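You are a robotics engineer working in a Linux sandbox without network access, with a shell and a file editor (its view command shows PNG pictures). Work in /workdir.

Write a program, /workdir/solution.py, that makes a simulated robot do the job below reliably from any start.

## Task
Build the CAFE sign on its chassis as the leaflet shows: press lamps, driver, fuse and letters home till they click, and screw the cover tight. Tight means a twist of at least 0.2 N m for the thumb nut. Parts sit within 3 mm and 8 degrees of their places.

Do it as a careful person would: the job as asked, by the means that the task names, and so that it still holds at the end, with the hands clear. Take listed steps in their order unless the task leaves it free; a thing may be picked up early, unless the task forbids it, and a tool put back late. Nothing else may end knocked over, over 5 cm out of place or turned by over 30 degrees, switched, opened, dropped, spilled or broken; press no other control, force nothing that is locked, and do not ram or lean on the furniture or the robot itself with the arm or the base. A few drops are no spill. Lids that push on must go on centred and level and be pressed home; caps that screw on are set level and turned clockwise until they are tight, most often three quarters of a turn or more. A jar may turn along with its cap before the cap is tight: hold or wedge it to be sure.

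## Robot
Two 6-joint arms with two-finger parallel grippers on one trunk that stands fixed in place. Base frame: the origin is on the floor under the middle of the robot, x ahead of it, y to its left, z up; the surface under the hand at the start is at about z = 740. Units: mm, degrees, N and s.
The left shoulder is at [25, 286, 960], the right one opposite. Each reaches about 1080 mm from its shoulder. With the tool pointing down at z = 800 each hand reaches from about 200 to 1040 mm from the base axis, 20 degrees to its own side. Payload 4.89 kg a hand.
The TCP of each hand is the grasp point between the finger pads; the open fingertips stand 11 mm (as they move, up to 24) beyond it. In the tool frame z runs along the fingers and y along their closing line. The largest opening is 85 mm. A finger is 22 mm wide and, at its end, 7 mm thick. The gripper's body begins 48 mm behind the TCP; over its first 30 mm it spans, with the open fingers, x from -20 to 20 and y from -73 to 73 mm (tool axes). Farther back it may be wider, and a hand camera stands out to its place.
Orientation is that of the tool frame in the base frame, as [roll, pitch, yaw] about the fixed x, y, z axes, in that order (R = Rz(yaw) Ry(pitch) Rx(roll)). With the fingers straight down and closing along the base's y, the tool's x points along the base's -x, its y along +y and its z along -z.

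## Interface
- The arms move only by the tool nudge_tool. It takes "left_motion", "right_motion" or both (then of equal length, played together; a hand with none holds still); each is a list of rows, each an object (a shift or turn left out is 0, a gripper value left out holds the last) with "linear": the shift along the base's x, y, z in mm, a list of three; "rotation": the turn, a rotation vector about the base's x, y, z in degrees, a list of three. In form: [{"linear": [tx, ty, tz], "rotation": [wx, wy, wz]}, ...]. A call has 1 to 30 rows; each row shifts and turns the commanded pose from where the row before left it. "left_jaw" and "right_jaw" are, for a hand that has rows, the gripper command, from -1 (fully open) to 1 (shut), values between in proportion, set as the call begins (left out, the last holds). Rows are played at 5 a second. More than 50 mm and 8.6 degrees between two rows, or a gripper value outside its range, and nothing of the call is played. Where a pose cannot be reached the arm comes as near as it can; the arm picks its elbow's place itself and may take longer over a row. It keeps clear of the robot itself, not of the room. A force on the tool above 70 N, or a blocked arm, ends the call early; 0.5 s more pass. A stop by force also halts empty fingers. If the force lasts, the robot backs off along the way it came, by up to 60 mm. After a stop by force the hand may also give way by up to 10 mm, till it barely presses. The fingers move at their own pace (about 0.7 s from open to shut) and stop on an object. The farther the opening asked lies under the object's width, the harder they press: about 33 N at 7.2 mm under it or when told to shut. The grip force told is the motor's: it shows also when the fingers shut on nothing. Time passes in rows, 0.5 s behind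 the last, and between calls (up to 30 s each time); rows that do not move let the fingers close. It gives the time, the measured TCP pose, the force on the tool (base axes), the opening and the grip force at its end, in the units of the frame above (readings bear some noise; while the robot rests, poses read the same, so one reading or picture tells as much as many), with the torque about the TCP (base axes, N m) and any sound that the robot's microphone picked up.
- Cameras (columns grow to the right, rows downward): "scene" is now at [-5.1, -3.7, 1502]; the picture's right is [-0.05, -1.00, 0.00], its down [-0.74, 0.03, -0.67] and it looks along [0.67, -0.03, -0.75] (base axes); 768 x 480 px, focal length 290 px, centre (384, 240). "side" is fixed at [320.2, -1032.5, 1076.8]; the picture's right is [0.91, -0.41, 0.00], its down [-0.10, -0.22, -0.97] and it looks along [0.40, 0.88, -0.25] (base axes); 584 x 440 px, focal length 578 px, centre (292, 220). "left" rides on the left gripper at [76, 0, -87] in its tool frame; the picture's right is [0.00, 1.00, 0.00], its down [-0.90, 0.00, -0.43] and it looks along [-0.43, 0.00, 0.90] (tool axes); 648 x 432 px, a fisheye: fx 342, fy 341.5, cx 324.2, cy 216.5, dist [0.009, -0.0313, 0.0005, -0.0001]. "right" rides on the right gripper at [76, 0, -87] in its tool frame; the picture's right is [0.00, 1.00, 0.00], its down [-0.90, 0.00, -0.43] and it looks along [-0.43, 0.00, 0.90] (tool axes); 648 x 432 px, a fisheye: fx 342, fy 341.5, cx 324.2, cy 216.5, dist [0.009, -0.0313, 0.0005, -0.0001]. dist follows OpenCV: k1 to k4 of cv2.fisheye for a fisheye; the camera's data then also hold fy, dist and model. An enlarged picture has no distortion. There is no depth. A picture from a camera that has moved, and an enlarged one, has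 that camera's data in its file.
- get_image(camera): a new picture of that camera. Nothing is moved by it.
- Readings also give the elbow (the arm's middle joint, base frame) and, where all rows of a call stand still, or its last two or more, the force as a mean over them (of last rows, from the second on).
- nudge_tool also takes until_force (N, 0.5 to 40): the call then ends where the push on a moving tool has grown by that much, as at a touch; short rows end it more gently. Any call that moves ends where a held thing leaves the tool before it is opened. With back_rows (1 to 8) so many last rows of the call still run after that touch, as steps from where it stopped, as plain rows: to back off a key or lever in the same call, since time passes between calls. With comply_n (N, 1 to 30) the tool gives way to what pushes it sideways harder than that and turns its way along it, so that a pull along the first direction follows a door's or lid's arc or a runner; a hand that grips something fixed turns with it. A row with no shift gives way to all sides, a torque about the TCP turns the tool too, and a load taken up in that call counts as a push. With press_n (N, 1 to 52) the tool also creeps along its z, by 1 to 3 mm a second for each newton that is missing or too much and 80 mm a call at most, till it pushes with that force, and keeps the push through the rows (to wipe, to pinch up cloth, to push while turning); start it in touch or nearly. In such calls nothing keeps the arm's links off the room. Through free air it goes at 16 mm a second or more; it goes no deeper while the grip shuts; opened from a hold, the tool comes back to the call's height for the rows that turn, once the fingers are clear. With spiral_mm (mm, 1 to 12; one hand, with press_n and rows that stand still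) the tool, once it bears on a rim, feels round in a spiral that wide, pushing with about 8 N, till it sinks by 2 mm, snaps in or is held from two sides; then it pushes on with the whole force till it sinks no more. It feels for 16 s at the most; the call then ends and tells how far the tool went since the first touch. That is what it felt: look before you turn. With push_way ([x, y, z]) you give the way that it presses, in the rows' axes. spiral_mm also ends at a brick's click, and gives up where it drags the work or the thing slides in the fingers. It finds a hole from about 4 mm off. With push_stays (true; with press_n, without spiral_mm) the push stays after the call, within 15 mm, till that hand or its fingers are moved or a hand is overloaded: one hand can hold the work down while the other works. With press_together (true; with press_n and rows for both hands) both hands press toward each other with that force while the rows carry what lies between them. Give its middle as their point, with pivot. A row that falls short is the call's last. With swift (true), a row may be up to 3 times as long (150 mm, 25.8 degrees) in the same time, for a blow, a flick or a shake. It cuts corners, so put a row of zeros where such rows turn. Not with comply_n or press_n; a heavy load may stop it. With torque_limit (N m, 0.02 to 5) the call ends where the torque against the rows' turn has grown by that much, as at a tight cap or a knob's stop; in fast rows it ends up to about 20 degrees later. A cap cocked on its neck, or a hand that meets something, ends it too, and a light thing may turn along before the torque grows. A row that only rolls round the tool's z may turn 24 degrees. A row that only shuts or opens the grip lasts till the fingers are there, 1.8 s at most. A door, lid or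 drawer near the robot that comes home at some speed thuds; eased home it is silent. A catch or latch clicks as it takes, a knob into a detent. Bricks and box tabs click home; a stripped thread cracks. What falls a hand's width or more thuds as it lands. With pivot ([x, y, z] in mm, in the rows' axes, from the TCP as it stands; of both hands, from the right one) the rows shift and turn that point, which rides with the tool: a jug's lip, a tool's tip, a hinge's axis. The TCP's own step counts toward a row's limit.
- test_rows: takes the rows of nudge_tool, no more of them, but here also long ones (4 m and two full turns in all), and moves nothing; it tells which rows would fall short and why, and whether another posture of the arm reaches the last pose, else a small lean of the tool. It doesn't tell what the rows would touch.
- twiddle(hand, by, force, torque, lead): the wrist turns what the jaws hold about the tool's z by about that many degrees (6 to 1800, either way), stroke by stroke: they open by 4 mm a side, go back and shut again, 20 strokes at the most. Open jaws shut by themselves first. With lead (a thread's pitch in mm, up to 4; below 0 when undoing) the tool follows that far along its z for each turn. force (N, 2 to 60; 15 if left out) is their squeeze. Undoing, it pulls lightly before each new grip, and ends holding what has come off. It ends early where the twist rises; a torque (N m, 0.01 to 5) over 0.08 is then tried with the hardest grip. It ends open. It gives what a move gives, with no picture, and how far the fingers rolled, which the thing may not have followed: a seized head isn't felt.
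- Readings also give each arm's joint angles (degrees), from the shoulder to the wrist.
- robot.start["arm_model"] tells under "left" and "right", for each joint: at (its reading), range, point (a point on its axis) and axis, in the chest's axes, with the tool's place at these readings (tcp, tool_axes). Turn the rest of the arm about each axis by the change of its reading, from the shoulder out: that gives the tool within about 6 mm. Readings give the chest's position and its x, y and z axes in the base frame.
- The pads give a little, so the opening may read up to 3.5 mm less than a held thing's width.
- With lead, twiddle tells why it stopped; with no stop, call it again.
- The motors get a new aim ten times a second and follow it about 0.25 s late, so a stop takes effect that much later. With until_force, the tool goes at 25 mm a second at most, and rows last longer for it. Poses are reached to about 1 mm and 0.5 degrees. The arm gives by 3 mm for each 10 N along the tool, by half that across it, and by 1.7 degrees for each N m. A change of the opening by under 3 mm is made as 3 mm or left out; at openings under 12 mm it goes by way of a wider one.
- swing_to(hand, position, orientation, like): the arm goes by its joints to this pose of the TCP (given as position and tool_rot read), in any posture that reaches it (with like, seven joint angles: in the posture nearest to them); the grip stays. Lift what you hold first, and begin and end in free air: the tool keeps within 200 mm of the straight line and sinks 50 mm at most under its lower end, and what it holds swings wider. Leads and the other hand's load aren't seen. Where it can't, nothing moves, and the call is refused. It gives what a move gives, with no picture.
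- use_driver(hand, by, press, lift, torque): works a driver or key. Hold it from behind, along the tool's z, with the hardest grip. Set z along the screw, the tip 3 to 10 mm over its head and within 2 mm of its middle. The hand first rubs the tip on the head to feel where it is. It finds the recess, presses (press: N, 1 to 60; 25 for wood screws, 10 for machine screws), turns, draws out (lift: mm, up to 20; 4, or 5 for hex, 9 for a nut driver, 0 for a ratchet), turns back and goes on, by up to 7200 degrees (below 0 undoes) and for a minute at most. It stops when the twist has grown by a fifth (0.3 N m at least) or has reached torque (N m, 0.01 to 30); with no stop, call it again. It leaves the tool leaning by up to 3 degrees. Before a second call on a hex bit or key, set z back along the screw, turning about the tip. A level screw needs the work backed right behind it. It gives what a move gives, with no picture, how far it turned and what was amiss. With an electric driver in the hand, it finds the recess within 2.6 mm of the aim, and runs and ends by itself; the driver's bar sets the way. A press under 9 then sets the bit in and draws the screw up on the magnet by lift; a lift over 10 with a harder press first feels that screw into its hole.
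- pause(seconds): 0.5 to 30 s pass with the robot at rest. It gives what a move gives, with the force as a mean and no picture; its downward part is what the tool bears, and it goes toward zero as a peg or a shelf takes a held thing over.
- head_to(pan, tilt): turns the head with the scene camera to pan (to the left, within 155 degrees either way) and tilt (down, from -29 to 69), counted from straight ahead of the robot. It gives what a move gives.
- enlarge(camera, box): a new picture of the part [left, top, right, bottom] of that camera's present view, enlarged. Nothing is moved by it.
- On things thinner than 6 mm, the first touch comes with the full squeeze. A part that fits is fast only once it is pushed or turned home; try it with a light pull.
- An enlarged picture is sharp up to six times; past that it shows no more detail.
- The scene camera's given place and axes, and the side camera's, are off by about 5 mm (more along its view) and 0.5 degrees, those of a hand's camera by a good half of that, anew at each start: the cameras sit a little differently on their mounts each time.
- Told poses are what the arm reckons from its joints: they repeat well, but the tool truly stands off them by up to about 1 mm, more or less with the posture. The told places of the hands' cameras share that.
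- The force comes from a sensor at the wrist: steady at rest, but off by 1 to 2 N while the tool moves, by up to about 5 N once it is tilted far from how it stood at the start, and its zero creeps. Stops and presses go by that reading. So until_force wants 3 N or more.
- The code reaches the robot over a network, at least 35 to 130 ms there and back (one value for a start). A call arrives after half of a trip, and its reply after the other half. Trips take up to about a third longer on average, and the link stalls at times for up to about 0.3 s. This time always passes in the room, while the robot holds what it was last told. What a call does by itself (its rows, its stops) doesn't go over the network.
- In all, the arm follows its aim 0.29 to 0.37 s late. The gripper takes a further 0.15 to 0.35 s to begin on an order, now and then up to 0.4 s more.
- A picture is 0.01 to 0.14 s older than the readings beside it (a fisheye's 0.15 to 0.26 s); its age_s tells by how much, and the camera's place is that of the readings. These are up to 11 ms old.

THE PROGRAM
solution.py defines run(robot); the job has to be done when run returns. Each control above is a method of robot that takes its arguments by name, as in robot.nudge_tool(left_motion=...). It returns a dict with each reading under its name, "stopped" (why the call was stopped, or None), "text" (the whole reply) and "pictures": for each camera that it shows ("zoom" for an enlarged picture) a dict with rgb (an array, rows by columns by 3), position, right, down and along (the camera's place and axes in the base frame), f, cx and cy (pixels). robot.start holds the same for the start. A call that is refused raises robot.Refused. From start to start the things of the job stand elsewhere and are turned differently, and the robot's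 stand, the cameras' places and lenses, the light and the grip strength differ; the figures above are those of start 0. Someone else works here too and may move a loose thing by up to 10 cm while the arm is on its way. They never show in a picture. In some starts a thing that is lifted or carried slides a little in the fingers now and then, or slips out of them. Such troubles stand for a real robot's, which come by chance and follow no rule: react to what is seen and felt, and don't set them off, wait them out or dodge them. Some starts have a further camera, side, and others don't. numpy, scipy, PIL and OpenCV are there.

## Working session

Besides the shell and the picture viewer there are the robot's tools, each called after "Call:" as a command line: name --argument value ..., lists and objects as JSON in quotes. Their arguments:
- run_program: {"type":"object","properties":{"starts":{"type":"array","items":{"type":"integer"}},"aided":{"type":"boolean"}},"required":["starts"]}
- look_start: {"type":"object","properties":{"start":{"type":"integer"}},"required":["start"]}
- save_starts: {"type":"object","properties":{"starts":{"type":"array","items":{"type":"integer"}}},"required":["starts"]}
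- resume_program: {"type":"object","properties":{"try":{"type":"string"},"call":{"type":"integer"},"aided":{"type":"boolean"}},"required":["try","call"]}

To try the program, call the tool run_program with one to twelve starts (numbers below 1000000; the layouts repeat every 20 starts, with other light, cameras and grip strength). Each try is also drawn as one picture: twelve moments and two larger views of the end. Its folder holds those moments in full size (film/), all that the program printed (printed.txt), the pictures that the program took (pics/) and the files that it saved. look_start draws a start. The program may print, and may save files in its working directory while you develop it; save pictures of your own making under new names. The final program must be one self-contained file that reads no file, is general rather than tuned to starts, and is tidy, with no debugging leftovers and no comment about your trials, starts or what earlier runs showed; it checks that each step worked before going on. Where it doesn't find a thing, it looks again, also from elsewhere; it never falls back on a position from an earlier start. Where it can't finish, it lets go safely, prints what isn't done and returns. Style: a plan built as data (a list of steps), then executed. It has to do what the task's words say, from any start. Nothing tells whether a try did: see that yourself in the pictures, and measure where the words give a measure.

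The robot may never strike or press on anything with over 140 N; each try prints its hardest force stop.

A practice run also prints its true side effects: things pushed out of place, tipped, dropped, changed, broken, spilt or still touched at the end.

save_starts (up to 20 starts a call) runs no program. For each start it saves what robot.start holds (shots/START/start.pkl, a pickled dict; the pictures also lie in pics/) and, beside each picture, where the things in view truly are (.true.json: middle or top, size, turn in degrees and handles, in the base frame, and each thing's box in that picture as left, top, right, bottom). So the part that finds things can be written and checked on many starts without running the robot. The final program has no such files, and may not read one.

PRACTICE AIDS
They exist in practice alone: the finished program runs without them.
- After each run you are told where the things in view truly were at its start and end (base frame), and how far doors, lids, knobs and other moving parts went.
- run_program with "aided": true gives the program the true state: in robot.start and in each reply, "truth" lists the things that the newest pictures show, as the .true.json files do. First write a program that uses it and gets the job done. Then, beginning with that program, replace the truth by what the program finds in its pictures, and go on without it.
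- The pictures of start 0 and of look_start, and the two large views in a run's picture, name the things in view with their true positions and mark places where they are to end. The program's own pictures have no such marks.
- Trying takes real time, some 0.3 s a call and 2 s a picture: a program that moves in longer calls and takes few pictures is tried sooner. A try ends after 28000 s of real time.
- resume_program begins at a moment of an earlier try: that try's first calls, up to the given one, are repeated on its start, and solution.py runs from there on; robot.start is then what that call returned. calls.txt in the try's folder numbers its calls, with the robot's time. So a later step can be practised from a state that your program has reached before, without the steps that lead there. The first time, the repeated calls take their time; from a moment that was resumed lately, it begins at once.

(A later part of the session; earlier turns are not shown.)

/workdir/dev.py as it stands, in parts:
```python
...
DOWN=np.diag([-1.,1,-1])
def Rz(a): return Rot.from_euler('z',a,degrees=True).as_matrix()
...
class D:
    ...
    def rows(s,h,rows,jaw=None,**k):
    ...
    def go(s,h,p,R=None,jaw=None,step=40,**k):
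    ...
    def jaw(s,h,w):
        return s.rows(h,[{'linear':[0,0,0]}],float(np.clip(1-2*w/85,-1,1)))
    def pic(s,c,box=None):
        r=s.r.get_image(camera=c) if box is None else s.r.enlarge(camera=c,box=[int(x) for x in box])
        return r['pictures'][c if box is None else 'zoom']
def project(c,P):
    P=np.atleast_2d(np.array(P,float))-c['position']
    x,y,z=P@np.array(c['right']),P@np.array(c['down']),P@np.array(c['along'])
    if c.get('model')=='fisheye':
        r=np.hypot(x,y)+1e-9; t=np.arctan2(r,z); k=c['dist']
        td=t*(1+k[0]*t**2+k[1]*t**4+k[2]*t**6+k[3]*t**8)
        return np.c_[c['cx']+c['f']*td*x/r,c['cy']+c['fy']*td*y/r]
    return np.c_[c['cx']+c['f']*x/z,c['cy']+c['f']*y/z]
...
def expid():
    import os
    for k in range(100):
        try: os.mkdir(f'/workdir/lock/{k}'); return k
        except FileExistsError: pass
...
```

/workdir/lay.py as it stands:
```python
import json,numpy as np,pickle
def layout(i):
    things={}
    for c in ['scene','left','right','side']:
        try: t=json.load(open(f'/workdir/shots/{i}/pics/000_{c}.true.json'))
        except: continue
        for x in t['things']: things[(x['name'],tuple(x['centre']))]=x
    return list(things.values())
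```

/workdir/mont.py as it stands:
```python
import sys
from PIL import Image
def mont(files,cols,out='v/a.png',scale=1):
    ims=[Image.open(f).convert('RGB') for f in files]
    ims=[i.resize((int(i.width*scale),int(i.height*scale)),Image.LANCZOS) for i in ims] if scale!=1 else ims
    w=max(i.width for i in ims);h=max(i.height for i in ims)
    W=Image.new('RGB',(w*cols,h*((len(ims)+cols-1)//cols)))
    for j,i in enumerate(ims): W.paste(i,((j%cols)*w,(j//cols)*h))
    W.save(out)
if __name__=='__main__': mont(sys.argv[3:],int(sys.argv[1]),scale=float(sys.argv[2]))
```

Call:
run_program --starts '[20,40,60,80]' --aided true

```text
start 20: the program ran to its end; ended at 232 s after 35 calls; force stops 0; side effects: none; picture: runs/008_start20/film.png
truly, at the start (base frame, mm): sign chassis middle [744.0, -122.0, 772.0], turned -92.0 degrees; driver cover middle [788.0, 132.0, 754.0], turned -64.0 degrees; letter collar middle [657.0, 307.0, 754.0], turned -15.0 degrees; letter collar middle [754.0, 369.0, 754.0], turned -148.0 degrees; letter collar middle [619.0, 208.0, 754.0], turned -118.0 degrees; letter collar middle [843.0, 258.0, 754.0], turned 18.0 degrees; lamp module middle [589.0, 18.0, 748.0], turned 128.0 degrees; letter face middle [814.0, -357.0, 750.0], turned -50.0 degrees; lamp module middle [618.0, -274.0, 748.0], turned 163.0 degrees; letter face middle [754.0, -588.0, 750.0], turned 8.0 degrees; lamp module middle [541.0, 194.0, 748.0], turned 112.0 degrees; letter face middle [724.0, -424.0, 750.0], turned -84.0 degrees; lamp module middle [671.0, -338.0, 748.0], turned 38.0 degrees; letter face middle [557.0, -134.0, 750.0], turned -34.0 degrees; lamp driver middle [664.0, 109.0, 749.0], turned -31.0 degrees; fuse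 cartridge middle [662.0, -433.0, 751.0], turned 66.0 degrees
truly, at the end (base frame, mm): sign chassis middle [743.0, -123.0, 772.0], turned -92.0 degrees; driver cover middle [701.0, -121.0, 776.0], turned -92.0 degrees; letter collar middle [657.0, 307.0, 754.0], turned -15.0 degrees; letter collar middle [754.0, 369.0, 754.0], turned -148.0 degrees; letter collar middle [619.0, 208.0, 754.0], turned -118.0 degrees; letter collar middle [843.0, 258.0, 754.0], turned 18.0 degrees; lamp module middle [589.0, 18.0, 748.0], turned 128.0 degrees; letter face middle [814.0, -357.0, 750.0], turned -50.0 degrees; lamp module middle [618.0, -274.0, 748.0], turned 163.0 degrees; letter face middle [754.0, -588.0, 750.0], turned 8.0 degrees; lamp module middle [541.0, 194.0, 748.0], turned 112.0 degrees; letter face middle [724.0, -424.0, 750.0], turned -84.0 degrees; lamp module middle [671.0, -338.0, 748.0], turned 38.0 degrees; letter face middle [557.0, -134.0, 750.0], turned -34.0 degrees; lamp driver middle [664.0, 109.0, 749.0], turned -31.0 degrees; fuse cartridge middle [662.0, -433.0, 751.0], turned 66.0 degrees
EXP 2
grip cover t 11.7 [787.8, 131.6, 776.3] [-179.9, 0.1, 116.0] F [0.2, 0.4, -0.4] T [-0.05, 0.02, 0.0] w 44.2 34.7 stop None {}
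hover t 17.6 [702.7, -121.7, 843.7] [179.9, 0.1, 88.3] F [0.6, 0.3, -0.8] T [-0.04, 0.08, 0.0] w 44.2 34.4 stop None {}
[ 703.15849861 -121.17177025    0.        ]
spiral t 36.0 [694.9, -121.8, 797.8] [-180.0, -0.4, 88.2] F [-3.9, -3.4, 8.1] T [0.05, -0.09, -0.27] w 44.2 34.6 stop None {'the left tool went since the first touch': [-8.4, 0.0, -0.5]}
press t 37.7 [694.9, -121.6, 797.7] [179.9, -0.4, 88.2] F [-5.6, -2.6, 12.0] T [0.09, -0.17, -0.31] w 44.2 34.8 stop None {}
 t 39.9 [694.8, -121.5, 797.7] [179.9, -0.4, 88.1] F [0.5, 0.0, -0.1] T [0.0, 0.06, 0.0] w 56.0 0.1 stop None {}
grip nut t 50.4 [627.1, -168.0, 766.6] [-179.8, -0.2, -180.0] F [1.0, 0.2, 0.8] T [-0.04, 0.13, 0.01] w 24.0 34.6 stop None {}
hover t 53.7 [700.9, -171.4, 836.1] [-179.8, 0.0, 178.5] F [0.4, 0.2, 0.0] T [-0.03, 0.04, 0.01] w 24.0 34.6 stop None {}
[ 701.61882858 -172.14852393    0.        ]
spiral t 64.9 [704.2, -169.4, 816.1] [-179.8, 0.3, 178.5] F [0.1, 0.0, -0.3] T [-0.02, -0.02, -0.01] w 24.0 34.2 stop stopped in row 2 (right hand): it sank and bears again, or is held from two sides; the commanded pose is now the measured one {'the right tool went since the first touch': [3.2, 2.3, -10.2]}
press t 66.6 [704.2, -169.4, 816.1] [-179.8, 0.4, 178.5] F [-1.5, -0.7, 6.3] T [0.01, 0.03, 0.0] w 24.0 34.6 stop None {}
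twiddle t 89.2 [698.1, -174.1, 814.2] [-179.9, 0.8, -141.3] F [0.6, 0.5, 0.0] T [-0.09, 0.04, -0.01] w 4.5 32.6 stop the grip shut on nothing {'fingers rolled': 140.0, 'strokes': 2}
twiddle t 152.4 [699.2, -172.5, 814.8] [179.6, -0.5, 38.5] F [0.5, 0.0, -0.1] T [-0.01, 0.05, 0.0] w 12.8 0.1 stop None {'fingers rolled': 1080.0, 'strokes': 7}
twiddle t 231.4 [699.2, -171.8, 815.2] [-179.9, 1.0, 128.2] F [0.6, 0.4, 0.0] T [-0.06, 0.07, -0.01] w 12.8 0.0 stop None {'fingers rolled': 630.0, 'strokes': 10}

start 40: the program ran to its end; ended at 80 s after 41 calls; force stops 1, the hardest at 100 N; side effects: none; picture: runs/008_start40/film.png
truly, at the start (base frame, mm): sign chassis middle [744.0, -122.0, 772.0], turned -92.0 degrees; driver cover middle [788.0, 132.0, 754.0], turned -64.0 degrees; letter collar middle [657.0, 307.0, 754.0], turned -15.0 degrees; letter collar middle [754.0, 369.0, 754.0], turned -148.0 degrees; letter collar middle [619.0, 208.0, 754.0], turned -118.0 degrees; letter collar middle [843.0, 258.0, 754.0], turned 18.0 degrees; lamp module middle [589.0, 18.0, 748.0], turned 128.0 degrees; letter face middle [814.0, -357.0, 750.0], turned -50.0 degrees; lamp module middle [618.0, -274.0, 748.0], turned 163.0 degrees; letter face middle [754.0, -588.0, 750.0], turned 8.0 degrees; lamp module middle [541.0, 194.0, 748.0], turned 112.0 degrees; letter face middle [724.0, -424.0, 750.0], turned -84.0 degrees; lamp module middle [671.0, -338.0, 748.0], turned 38.0 degrees; letter face middle [557.0, -134.0, 750.0], turned -34.0 degrees; lamp driver middle [664.0, 109.0, 749.0], turned -31.0 degrees; fuse cartridge middle [662.0, -433.0, 751.0], turned 66.0 degrees
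truly, at the end (base frame, mm): sign chassis middle [738.0, -122.0, 772.0], turned -93.0 degrees; driver cover middle [788.0, 132.0, 754.0], turned -64.0 degrees; letter collar middle [657.0, 307.0, 754.0], turned -15.0 degrees; letter collar middle [754.0, 369.0, 754.0], turned -148.0 degrees; letter collar middle [619.0, 208.0, 754.0], turned -118.0 degrees; letter collar middle [843.0, 258.0, 754.0], turned 18.0 degrees; lamp module middle [589.0, 18.0, 748.0], turned 128.0 degrees; letter face middle [858.0, -383.0, 750.0], turned -62.0 degrees; lamp module middle [618.0, -274.0, 748.0], turned 163.0 degrees; letter face middle [754.0, -588.0, 750.0], turned 8.0 degrees; lamp module middle [541.0, 194.0, 748.0], turned 112.0 degrees; letter face middle [724.0, -424.0, 750.0], turned -84.0 degrees; lamp module middle [671.0, -338.0, 748.0], turned 38.0 degrees; letter face middle [557.0, -134.0, 750.0], turned -34.0 degrees; lamp driver middle [664.0, 109.0, 749.0], turned -31.0 degrees; fuse cartridge middle [668.0, -455.0, 751.0], turned 59.0 degrees
EXP 3
grip face t 10.1 [813.5, -356.8, 768.7] [-179.9, -0.1, 130.1] F [-0.1, 0.5, 0.3] T [-0.08, -0.02, 0.0] w 53.9 35.8 stop None {}
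 t 15.5 [620.0, -276.1, 1081.5] [103.6, 65.0, 168.3] F [1.1, 2.1, -0.8] T [0.01, -0.01, 0.03] w 53.9 35.9 stop None {'right hand out of reach, approached as far as the arm can': "row 16 (row 16: the arm can't take that pose from this posture; short by 15.0 mm and 6.0 degrees)"}
grip fuse t 41.5 [659.9, -433.3, 770.6] [-179.2, -0.3, -179.8] F [-0.2, 0.7, 0.3] T [-0.09, -0.05, 0.01] w 14.0 36.3 stop None {}
 t 46.7 [567.1, -268.0, 1118.3] [83.6, 83.1, 166.3] F [1.5, 2.8, -1.3] T [0.17, -0.03, 0.19] w 14.0 35.7 stop None {'right hand out of reach, approached as far as the arm can': 'row 15 (row 15: joint 6 at its end (1 is at the shoulder); short by 11.0 mm and 5.0 degrees)', 'the left forearm leant on something, up to 4 N': ''}
ring t 70.5 [707.1, -165.8, 782.7] [-170.1, -8.2, 81.7] F [-20.2, -2.6, 61.0] T [-0.09, 1.29, 0.5] w 34.6 27.3 stop None {}
pull t 72.6 [705.8, -165.7, 783.8] [-172.2, -8.0, 81.5] F [1.0, 0.3, 58.7] T [-0.35, 0.49, 0.26] w 32.9 27.9 stop None {}
pull t 74.5 [703.8, -166.0, 784.9] [-174.2, -8.7, 81.1] F [19.2, 2.2, 56.5] T [-0.24, -0.48, -0.34] w 29.7 26.5 stop None {}
pull t 76.2 [699.9, -166.4, 787.6] [-176.2, -8.9, 81.0] F [-1.3, -0.7, 3.2] T [-0.24, -0.12, 0.04] w 19.9 35.2 stop stopped in row 3 (right hand): the held thing left the tool; the commanded pose is now the measured one {}
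pull t 77.6 [693.5, -166.7, 788.0] [-176.4, -9.2, 81.0] F [6.3, -0.2, 2.0] T [-0.03, -0.09, 0.01] w 19.2 35.7 stop None {}

start 60: the program ran to its end; ended at 101 s after 51 calls; force stops 0; side effects: none; picture: runs/008_start60/film.png
truly, at the start (base frame, mm): sign chassis middle [744.0, -122.0, 772.0], turned -92.0 degrees; driver cover middle [788.0, 132.0, 754.0], turned -64.0 degrees; letter collar middle [657.0, 307.0, 754.0], turned -15.0 degrees; letter collar middle [755.0, 369.0, 754.0], turned -148.0 degrees; letter collar middle [619.0, 208.0, 754.0], turned -118.0 degrees; letter collar middle [843.0, 257.0, 754.0], turned 18.0 degrees; lamp module middle [589.0, 18.0, 748.0], turned 128.0 degrees; letter face middle [814.0, -358.0, 750.0], turned -50.0 degrees; lamp module middle [618.0, -275.0, 748.0], turned 163.0 degrees; letter face middle [754.0, -588.0, 750.0], turned 8.0 degrees; lamp module middle [541.0, 194.0, 748.0], turned 112.0 degrees; letter face middle [723.0, -424.0, 750.0], turned -84.0 degrees; lamp module middle [671.0, -338.0, 748.0], turned 38.0 degrees; letter face middle [557.0, -134.0, 750.0], turned -34.0 degrees; lamp driver middle [664.0, 109.0, 749.0], turned -31.0 degrees; fuse cartridge middle [662.0, -434.0, 751.0], turned 66.0 degrees
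truly, at the end (base frame, mm): sign chassis middle [741.0, -122.0, 772.0], turned -91.0 degrees; driver cover middle [788.0, 132.0, 754.0], turned -64.0 degrees; letter collar middle [657.0, 307.0, 754.0], turned -15.0 degrees; letter collar middle [755.0, 369.0, 754.0], turned -148.0 degrees; letter collar middle [774.0, -15.0, 776.0], turned 179.0 degrees; letter collar middle [843.0, 257.0, 754.0], turned 18.0 degrees; lamp module middle [589.0, 18.0, 748.0], turned 128.0 degrees; letter face middle [771.0, -15.0, 798.0], turned -90.0 degrees; lamp module middle [774.0, -15.0, 775.0], turned 89.0 degrees; letter face middle [754.0, -588.0, 750.0], turned 8.0 degrees; lamp module middle [541.0, 194.0, 748.0], turned 112.0 degrees; letter face middle [723.0, -424.0, 750.0], turned -84.0 degrees; lamp module middle [671.0, -338.0, 748.0], turned 38.0 degrees; letter face middle [557.0, -134.0, 750.0], turned -34.0 degrees; lamp driver middle [664.0, 109.0, 749.0], turned -31.0 degrees; fuse cartridge middle [662.0, -434.0, 751.0], turned 66.0 degrees
EXP 1
grip lamp m t 9.5 [617.8, -274.8, 767.3] [180.0, 0.1, 163.2] F [-0.1, 0.2, 0.1] T [-0.02, 0.0, 0.02] w 24.0 30.4 stop None {}
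hover t 15.1 [776.7, -13.7, 804.0] [180.0, 0.1, 88.3] F [0.3, 0.0, 0.7] T [0.02, 0.05, 0.01] w 24.0 29.8 stop None {}
[777.41680339 -14.36491574   0.        ]
spiral t 22.4 [778.4, -15.4, 794.3] [179.8, 0.0, 88.3] F [-0.2, -0.7, 4.9] T [-0.01, 0.09, -0.01] w 24.0 29.6 stop stopped in row 2 (right hand): it sank and bears again, or is held from two sides; the commanded pose is now the measured one {'the right tool went since the first touch': [1.8, -1.6, -7.1], 'heard': 'snap'}
press t 24.3 [778.5, -15.3, 794.3] [179.6, 0.0, 88.4] F [-6.1, -3.7, 24.3] T [-0.05, 0.25, 0.03] w 24.0 29.6 stop None {}
 t 26.7 [778.5, -15.3, 794.3] [179.8, 0.0, 88.3] F [0.5, 0.2, 0.1] T [0.0, 0.08, 0.01] w 35.6 0.1 stop None {}
grip collar t 39.6 [619.4, 207.0, 774.5] [-180.0, 0.0, 152.0] F [-0.2, -0.5, 1.2] T [0.06, -0.02, 0.0] w 54.0 29.2 stop None {}
hover t 44.9 [779.1, -16.1, 807.0] [-179.9, -0.1, 88.5] F [-0.2, -0.8, 0.7] T [0.11, -0.03, 0.0] w 54.0 29.4 stop None {}
[778.88593007 -15.40974434   0.        ]
spiral t 54.0 [774.3, -14.8, 796.6] [-179.9, -0.1, 88.7] F [0.2, -0.6, 1.9] T [0.11, 0.02, 0.0] w 54.0 30.0 stop stopped in row 2 (left hand): it sank and bears again, or is held from two sides; the commanded pose is now the measured one {'the left tool went since the first touch': [-4.7, 1.4, -3.6]}
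press t 55.8 [774.4, -14.8, 796.6] [-179.8, -0.1, 88.6] F [-2.7, 1.3, 13.0] T [0.14, 0.25, 0.0] w 54.0 30.2 stop None {}
 t 57.8 [774.3, -14.8, 796.6] [-179.9, -0.1, 88.6] F [0.1, -0.3, 0.1] T [0.05, 0.02, 0.0] w 65.9 0.2 stop None {}
grip face t 72.2 [814.9, -357.6, 760.6] [179.9, 0.2, 130.1] F [-1.5, -0.2, 8.4] T [0.05, 0.1, -0.01] w 54.0 29.8 stop None {}
hover t 77.6 [776.7, -15.4, 811.9] [179.8, 0.1, 88.5] F [0.5, 0.1, 0.0] T [0.01, 0.07, 0.02] w 54.0 29.5 stop None {}
[775.8722027  -15.81894761   0.        ]
spiral t 95.1 [770.9, -15.7, 810.7] [180.0, 0.2, 89.4] F [1.1, 0.0, 1.6] T [0.03, 0.12, 0.0] w 54.0 29.5 stop stopped in row 2 (right hand): it sank and bears again, or is held from two sides; the commanded pose is now the measured one {'the right tool went since the first touch': [-6.0, -0.3, 0.1]}
press t 96.9 [771.3, -15.4, 810.4] [-179.9, 0.2, 89.4] F [-4.3, -3.0, 24.0] T [-0.01, 0.43, 0.0] w 54.0 29.6 stop None {}
 t 99.4 [771.4, -15.4, 810.6] [180.0, 0.2, 89.4] F [0.5, 0.1, 0.0] T [0.02, 0.05, 0.01] w 66.4 0.1 stop None {}

start 80: the program ran to its end; ended at 57 s after 34 calls; force stops 0; side effects: none; picture: runs/008_start80/film.png
truly, at the start (base frame, mm): sign chassis middle [744.0, -122.0, 772.0], turned -92.0 degrees; driver cover middle [788.0, 132.0, 754.0], turned -64.0 degrees; letter collar middle [657.0, 307.0, 754.0], turned -15.0 degrees; letter collar middle [754.0, 369.0, 754.0], turned -148.0 degrees; letter collar middle [619.0, 208.0, 754.0], turned -118.0 degrees; letter collar middle [843.0, 258.0, 754.0], turned 18.0 degrees; lamp module middle [589.0, 18.0, 748.0], turned 128.0 degrees; letter face middle [814.0, -357.0, 750.0], turned -50.0 degrees; lamp module middle [618.0, -274.0, 748.0], turned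 163.0 degrees; letter face middle [754.0, -588.0, 750.0], turned 8.0 degrees; lamp module middle [541.0, 194.0, 748.0], turned 112.0 degrees; letter face middle [724.0, -424.0, 750.0], turned -84.0 degrees; lamp module middle [671.0, -338.0, 748.0], turned 38.0 degrees; letter face middle [557.0, -134.0, 750.0], turned -34.0 degrees; lamp driver middle [664.0, 109.0, 749.0], turned -31.0 degrees; fuse cartridge middle [662.0, -433.0, 751.0], turned 66.0 degrees
truly, at the end (base frame, mm): sign chassis middle [741.0, -123.0, 772.0], turned -92.0 degrees; driver cover middle [788.0, 132.0, 754.0], turned -64.0 degrees; letter collar middle [657.0, 307.0, 754.0], turned -15.0 degrees; letter collar middle [754.0, 369.0, 754.0], turned -148.0 degrees; letter collar middle [619.0, 208.0, 754.0], turned -118.0 degrees; letter collar middle [843.0, 258.0, 754.0], turned 18.0 degrees; lamp module middle [589.0, 18.0, 748.0], turned 128.0 degrees; letter face middle [814.0, -357.0, 750.0], turned -50.0 degrees; lamp module middle [618.0, -274.0, 748.0], turned 163.0 degrees; letter face middle [754.0, -588.0, 750.0], turned 8.0 degrees; lamp module middle [541.0, 194.0, 748.0], turned 112.0 degrees; letter face middle [724.0, -424.0, 750.0], turned -84.0 degrees; lamp module middle [671.0, -338.0, 748.0], turned 38.0 degrees; letter face middle [557.0, -134.0, 750.0], turned -34.0 degrees; lamp driver middle [701.0, -106.0, 772.0], turned -91.0 degrees; fuse cartridge middle [699.0, -151.0, 773.0], turned 64.0 degrees
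EXP 0
grip driver t 9.6 [663.7, 108.6, 767.3] [-179.9, 0.1, 148.9] F [0.9, -0.2, 0.0] T [0.01, 0.11, 0.03] w 25.8 26.7 stop None {}
hover t 14.3 [703.6, -105.8, 801.8] [-179.9, 0.1, 88.1] F [0.4, -0.3, -0.1] T [0.04, 0.06, 0.01] w 25.8 26.6 stop None {}
[ 703.64153234 -105.17906321    0.        ]
spiral t 22.1 [701.4, -105.3, 789.1] [179.5, 0.1, 88.5] F [0.0, -0.1, 1.9] T [0.06, 0.16, 0.02] w 25.8 26.3 stop stopped in row 2 (left hand): it sank and bears again, or is held from two sides; the commanded pose is now the measured one {'the left tool went since the first touch': [-2.2, 0.1, -1.2], 'heard': 'snap'}
press t 23.7 [701.4, -105.3, 789.0] [179.5, 0.1, 88.4] F [-5.5, 4.6, 24.6] T [0.16, 0.4, 0.0] w 25.8 26.6 stop None {}
 t 25.5 [701.8, -105.4, 788.8] [179.5, 0.1, 88.4] F [1.0, -0.8, 0.3] T [0.12, 0.14, 0.01] w 38.0 0.0 stop None {}
grip fuse t 38.0 [661.7, -432.9, 775.6] [179.9, -0.1, 90.1] F [-0.1, 0.2, 0.5] T [-0.04, -0.03, 0.03] w 14.1 26.7 stop None {}
hover t 42.7 [700.1, -149.7, 808.5] [180.0, -0.2, 88.5] F [0.1, -0.1, 0.5] T [0.03, 0.01, 0.04] w 14.1 27.1 stop None {}
[ 700.28391159 -150.09817254    0.        ]
spiral t 51.8 [699.0, -150.2, 797.1] [178.4, -0.6, 88.2] F [-0.4, -0.1, 3.0] T [-0.05, 0.03, 0.0] w 14.1 27.0 stop stopped in row 2 (right hand): it sank and bears again, or is held from two sides; the commanded pose is now the measured one {'the right tool went since the first touch': [-1.5, -0.4, -7.3], 'heard': 'snap'}
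press t 53.5 [699.3, -150.1, 796.7] [178.5, -0.6, 88.2] F [-9.0, -1.5, 24.4] T [-0.13, 0.19, 0.02] w 14.1 27.0 stop None {}
 t 55.7 [699.2, -150.2, 796.9] [178.7, -0.6, 88.2] F [0.0, 0.5, 0.4] T [-0.07, -0.01, 0.02] w 25.5 0.1 stop None {}
```

```bash
cd /workdir; A=($(ls runs/008_start20/pics/*zoom.png)); B=($(ls runs/008_start60/pics/*zoom.png)); C=($(ls runs/008_start40/pics/*zoom.png)); D=($(ls runs/008_start80/pics/*zoom.png)); echo ${#A[@]} ${#B[@]} ${#C[@]} ${#D[@]}; python3 mont.py 5 0.48 ${A[@]:0:10} ${B[@]:4:8} ${C[1]} ${C[3]}; cp v/a.png v/b.png;  python3 mont.py 4 0.5 ${D[@]}
```

```text
10 12 4 8
```

View /workdir/v/b.png

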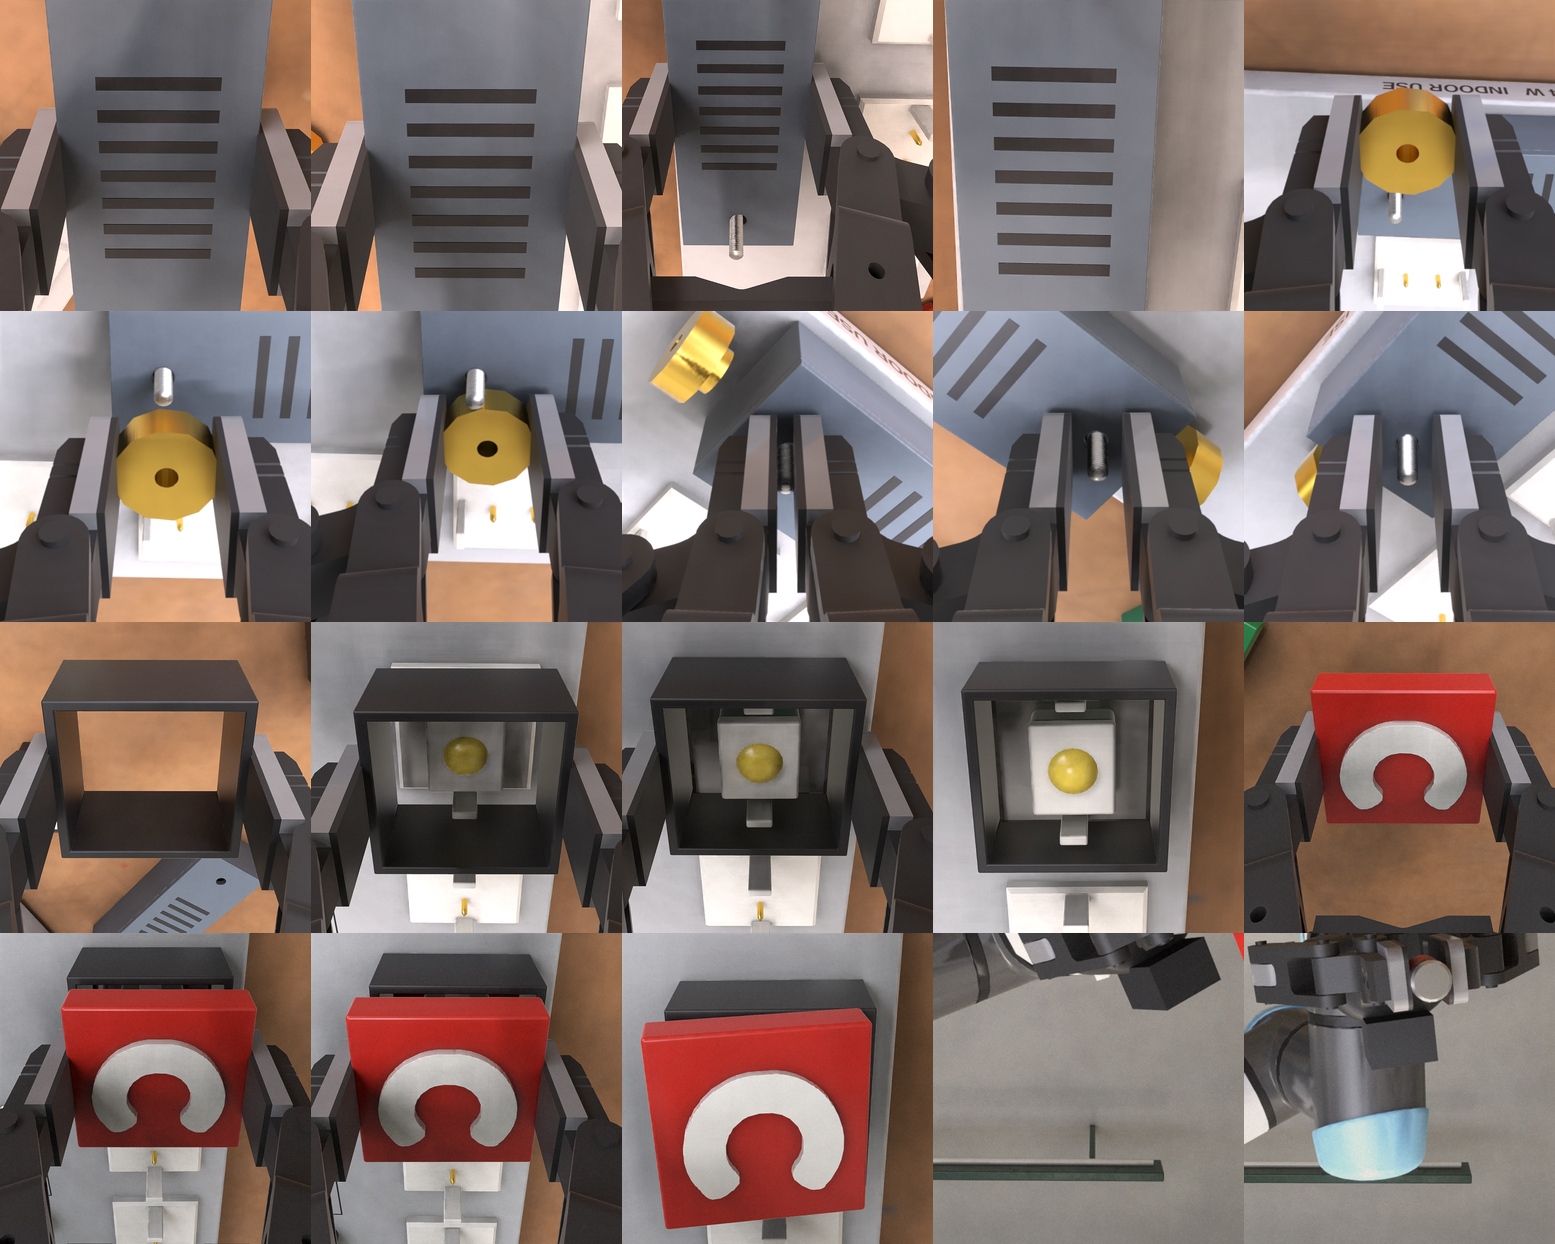

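View /workdir/v/a.png

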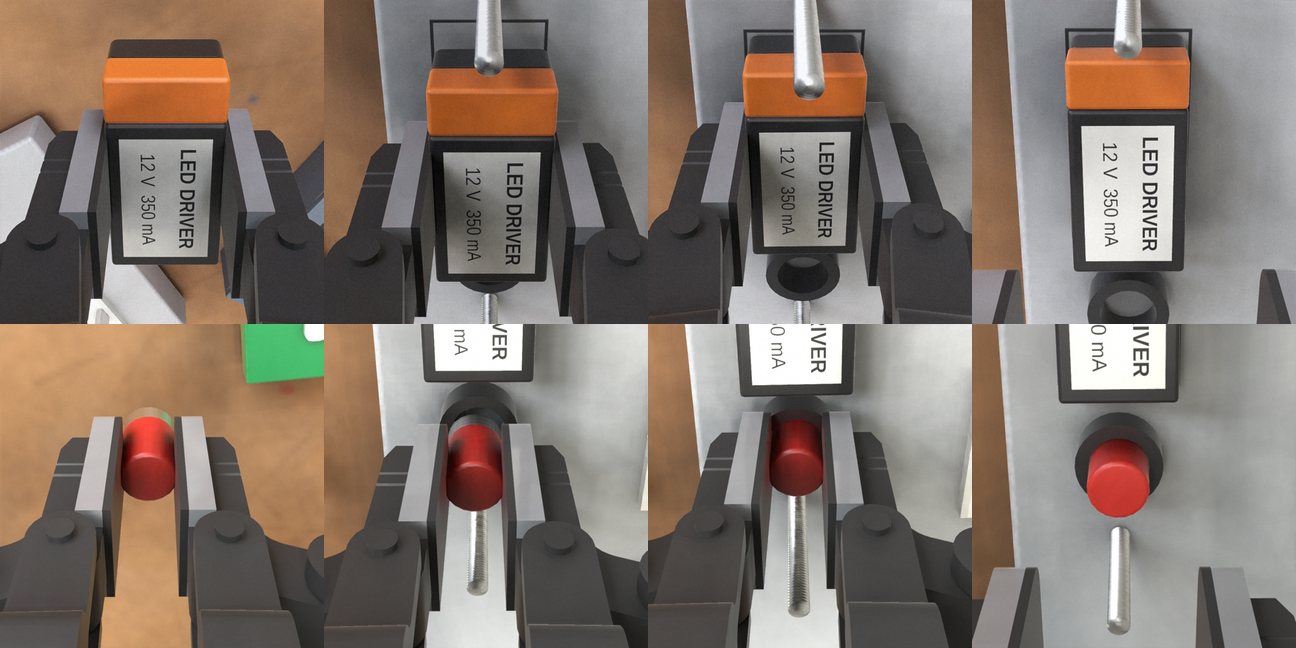

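```bash
cd /workdir
cat > solution.py <<'E'
import sys,time,json; sys.path.insert(0,'/workdir')
from dev import *
def run(robot):
    d=D(robot)
    json.dump(robot.start['truth'],open('truth.json','w'))
    d.go('left',[380,380,1150],DOWN); d.go('right',[380,-380,1150],DOWN)
    robot.head_to(pan=0,tilt=45)
    c=d.pic('scene')
    for y0,y1 in ((800,250),(330,-230),(-150,-750)):
        uv=project(c,[[x,y,740] for x in (470,1120) for y in (y0,y1)])
        d.pic('scene',[max(0,uv[:,0].min()),uv[:,1].min(),min(768,uv[:,0].max()),uv[:,1].max()])
    ch=[t for t in robot.start['truth'] if 'chassis' in t['name']][0]
    h='left' if ch['centre'][1]>0 else 'right'
    P=np.array([min(ch['centre'][0],780),ch['centre'][1],900])
    for yaw in (-80,0,80):
        d.go(h,P,Rz(yaw)@DOWN); d.rows(h,[{'linear':[0,0,0]}]); d.pic(h,[74,0,574,432])
    d.pic(h)
    d.pic(h,[174,66,474,366])
    if abs(ch['centre'][1]+122)<2 and abs(ch['centre'][0]-744)<2:
        s=robot.start['pictures']['side']
        d.go(h,[600,-300,900],Rz(65)@DOWN); u,v=project(s,[600,-300,990])[0]; d.pic('side',[u-130,max(0,v-100),u+130,v+100])
        d.go(h,[600,-300,900],Rz(-25)@DOWN); d.pic('side',[u-130,max(0,v-100),u+130,v+100])
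        d.jaw(h,24);  d.pic('side',[u-130,max(0,v-100),u+130,v+100])
        d.go(h,[600,-300,900],Rz(65)@DOWN); d.pic('side',[u-130,max(0,v-100),u+130,v+100])
        for P in ([754,-588,750],[628,-171,748],[665,-400,750]):
            u,v=project(s,P)[0]; d.pic('side',[u-48,v-36,u+48,v+36])
E
```

```text
(no output)
```

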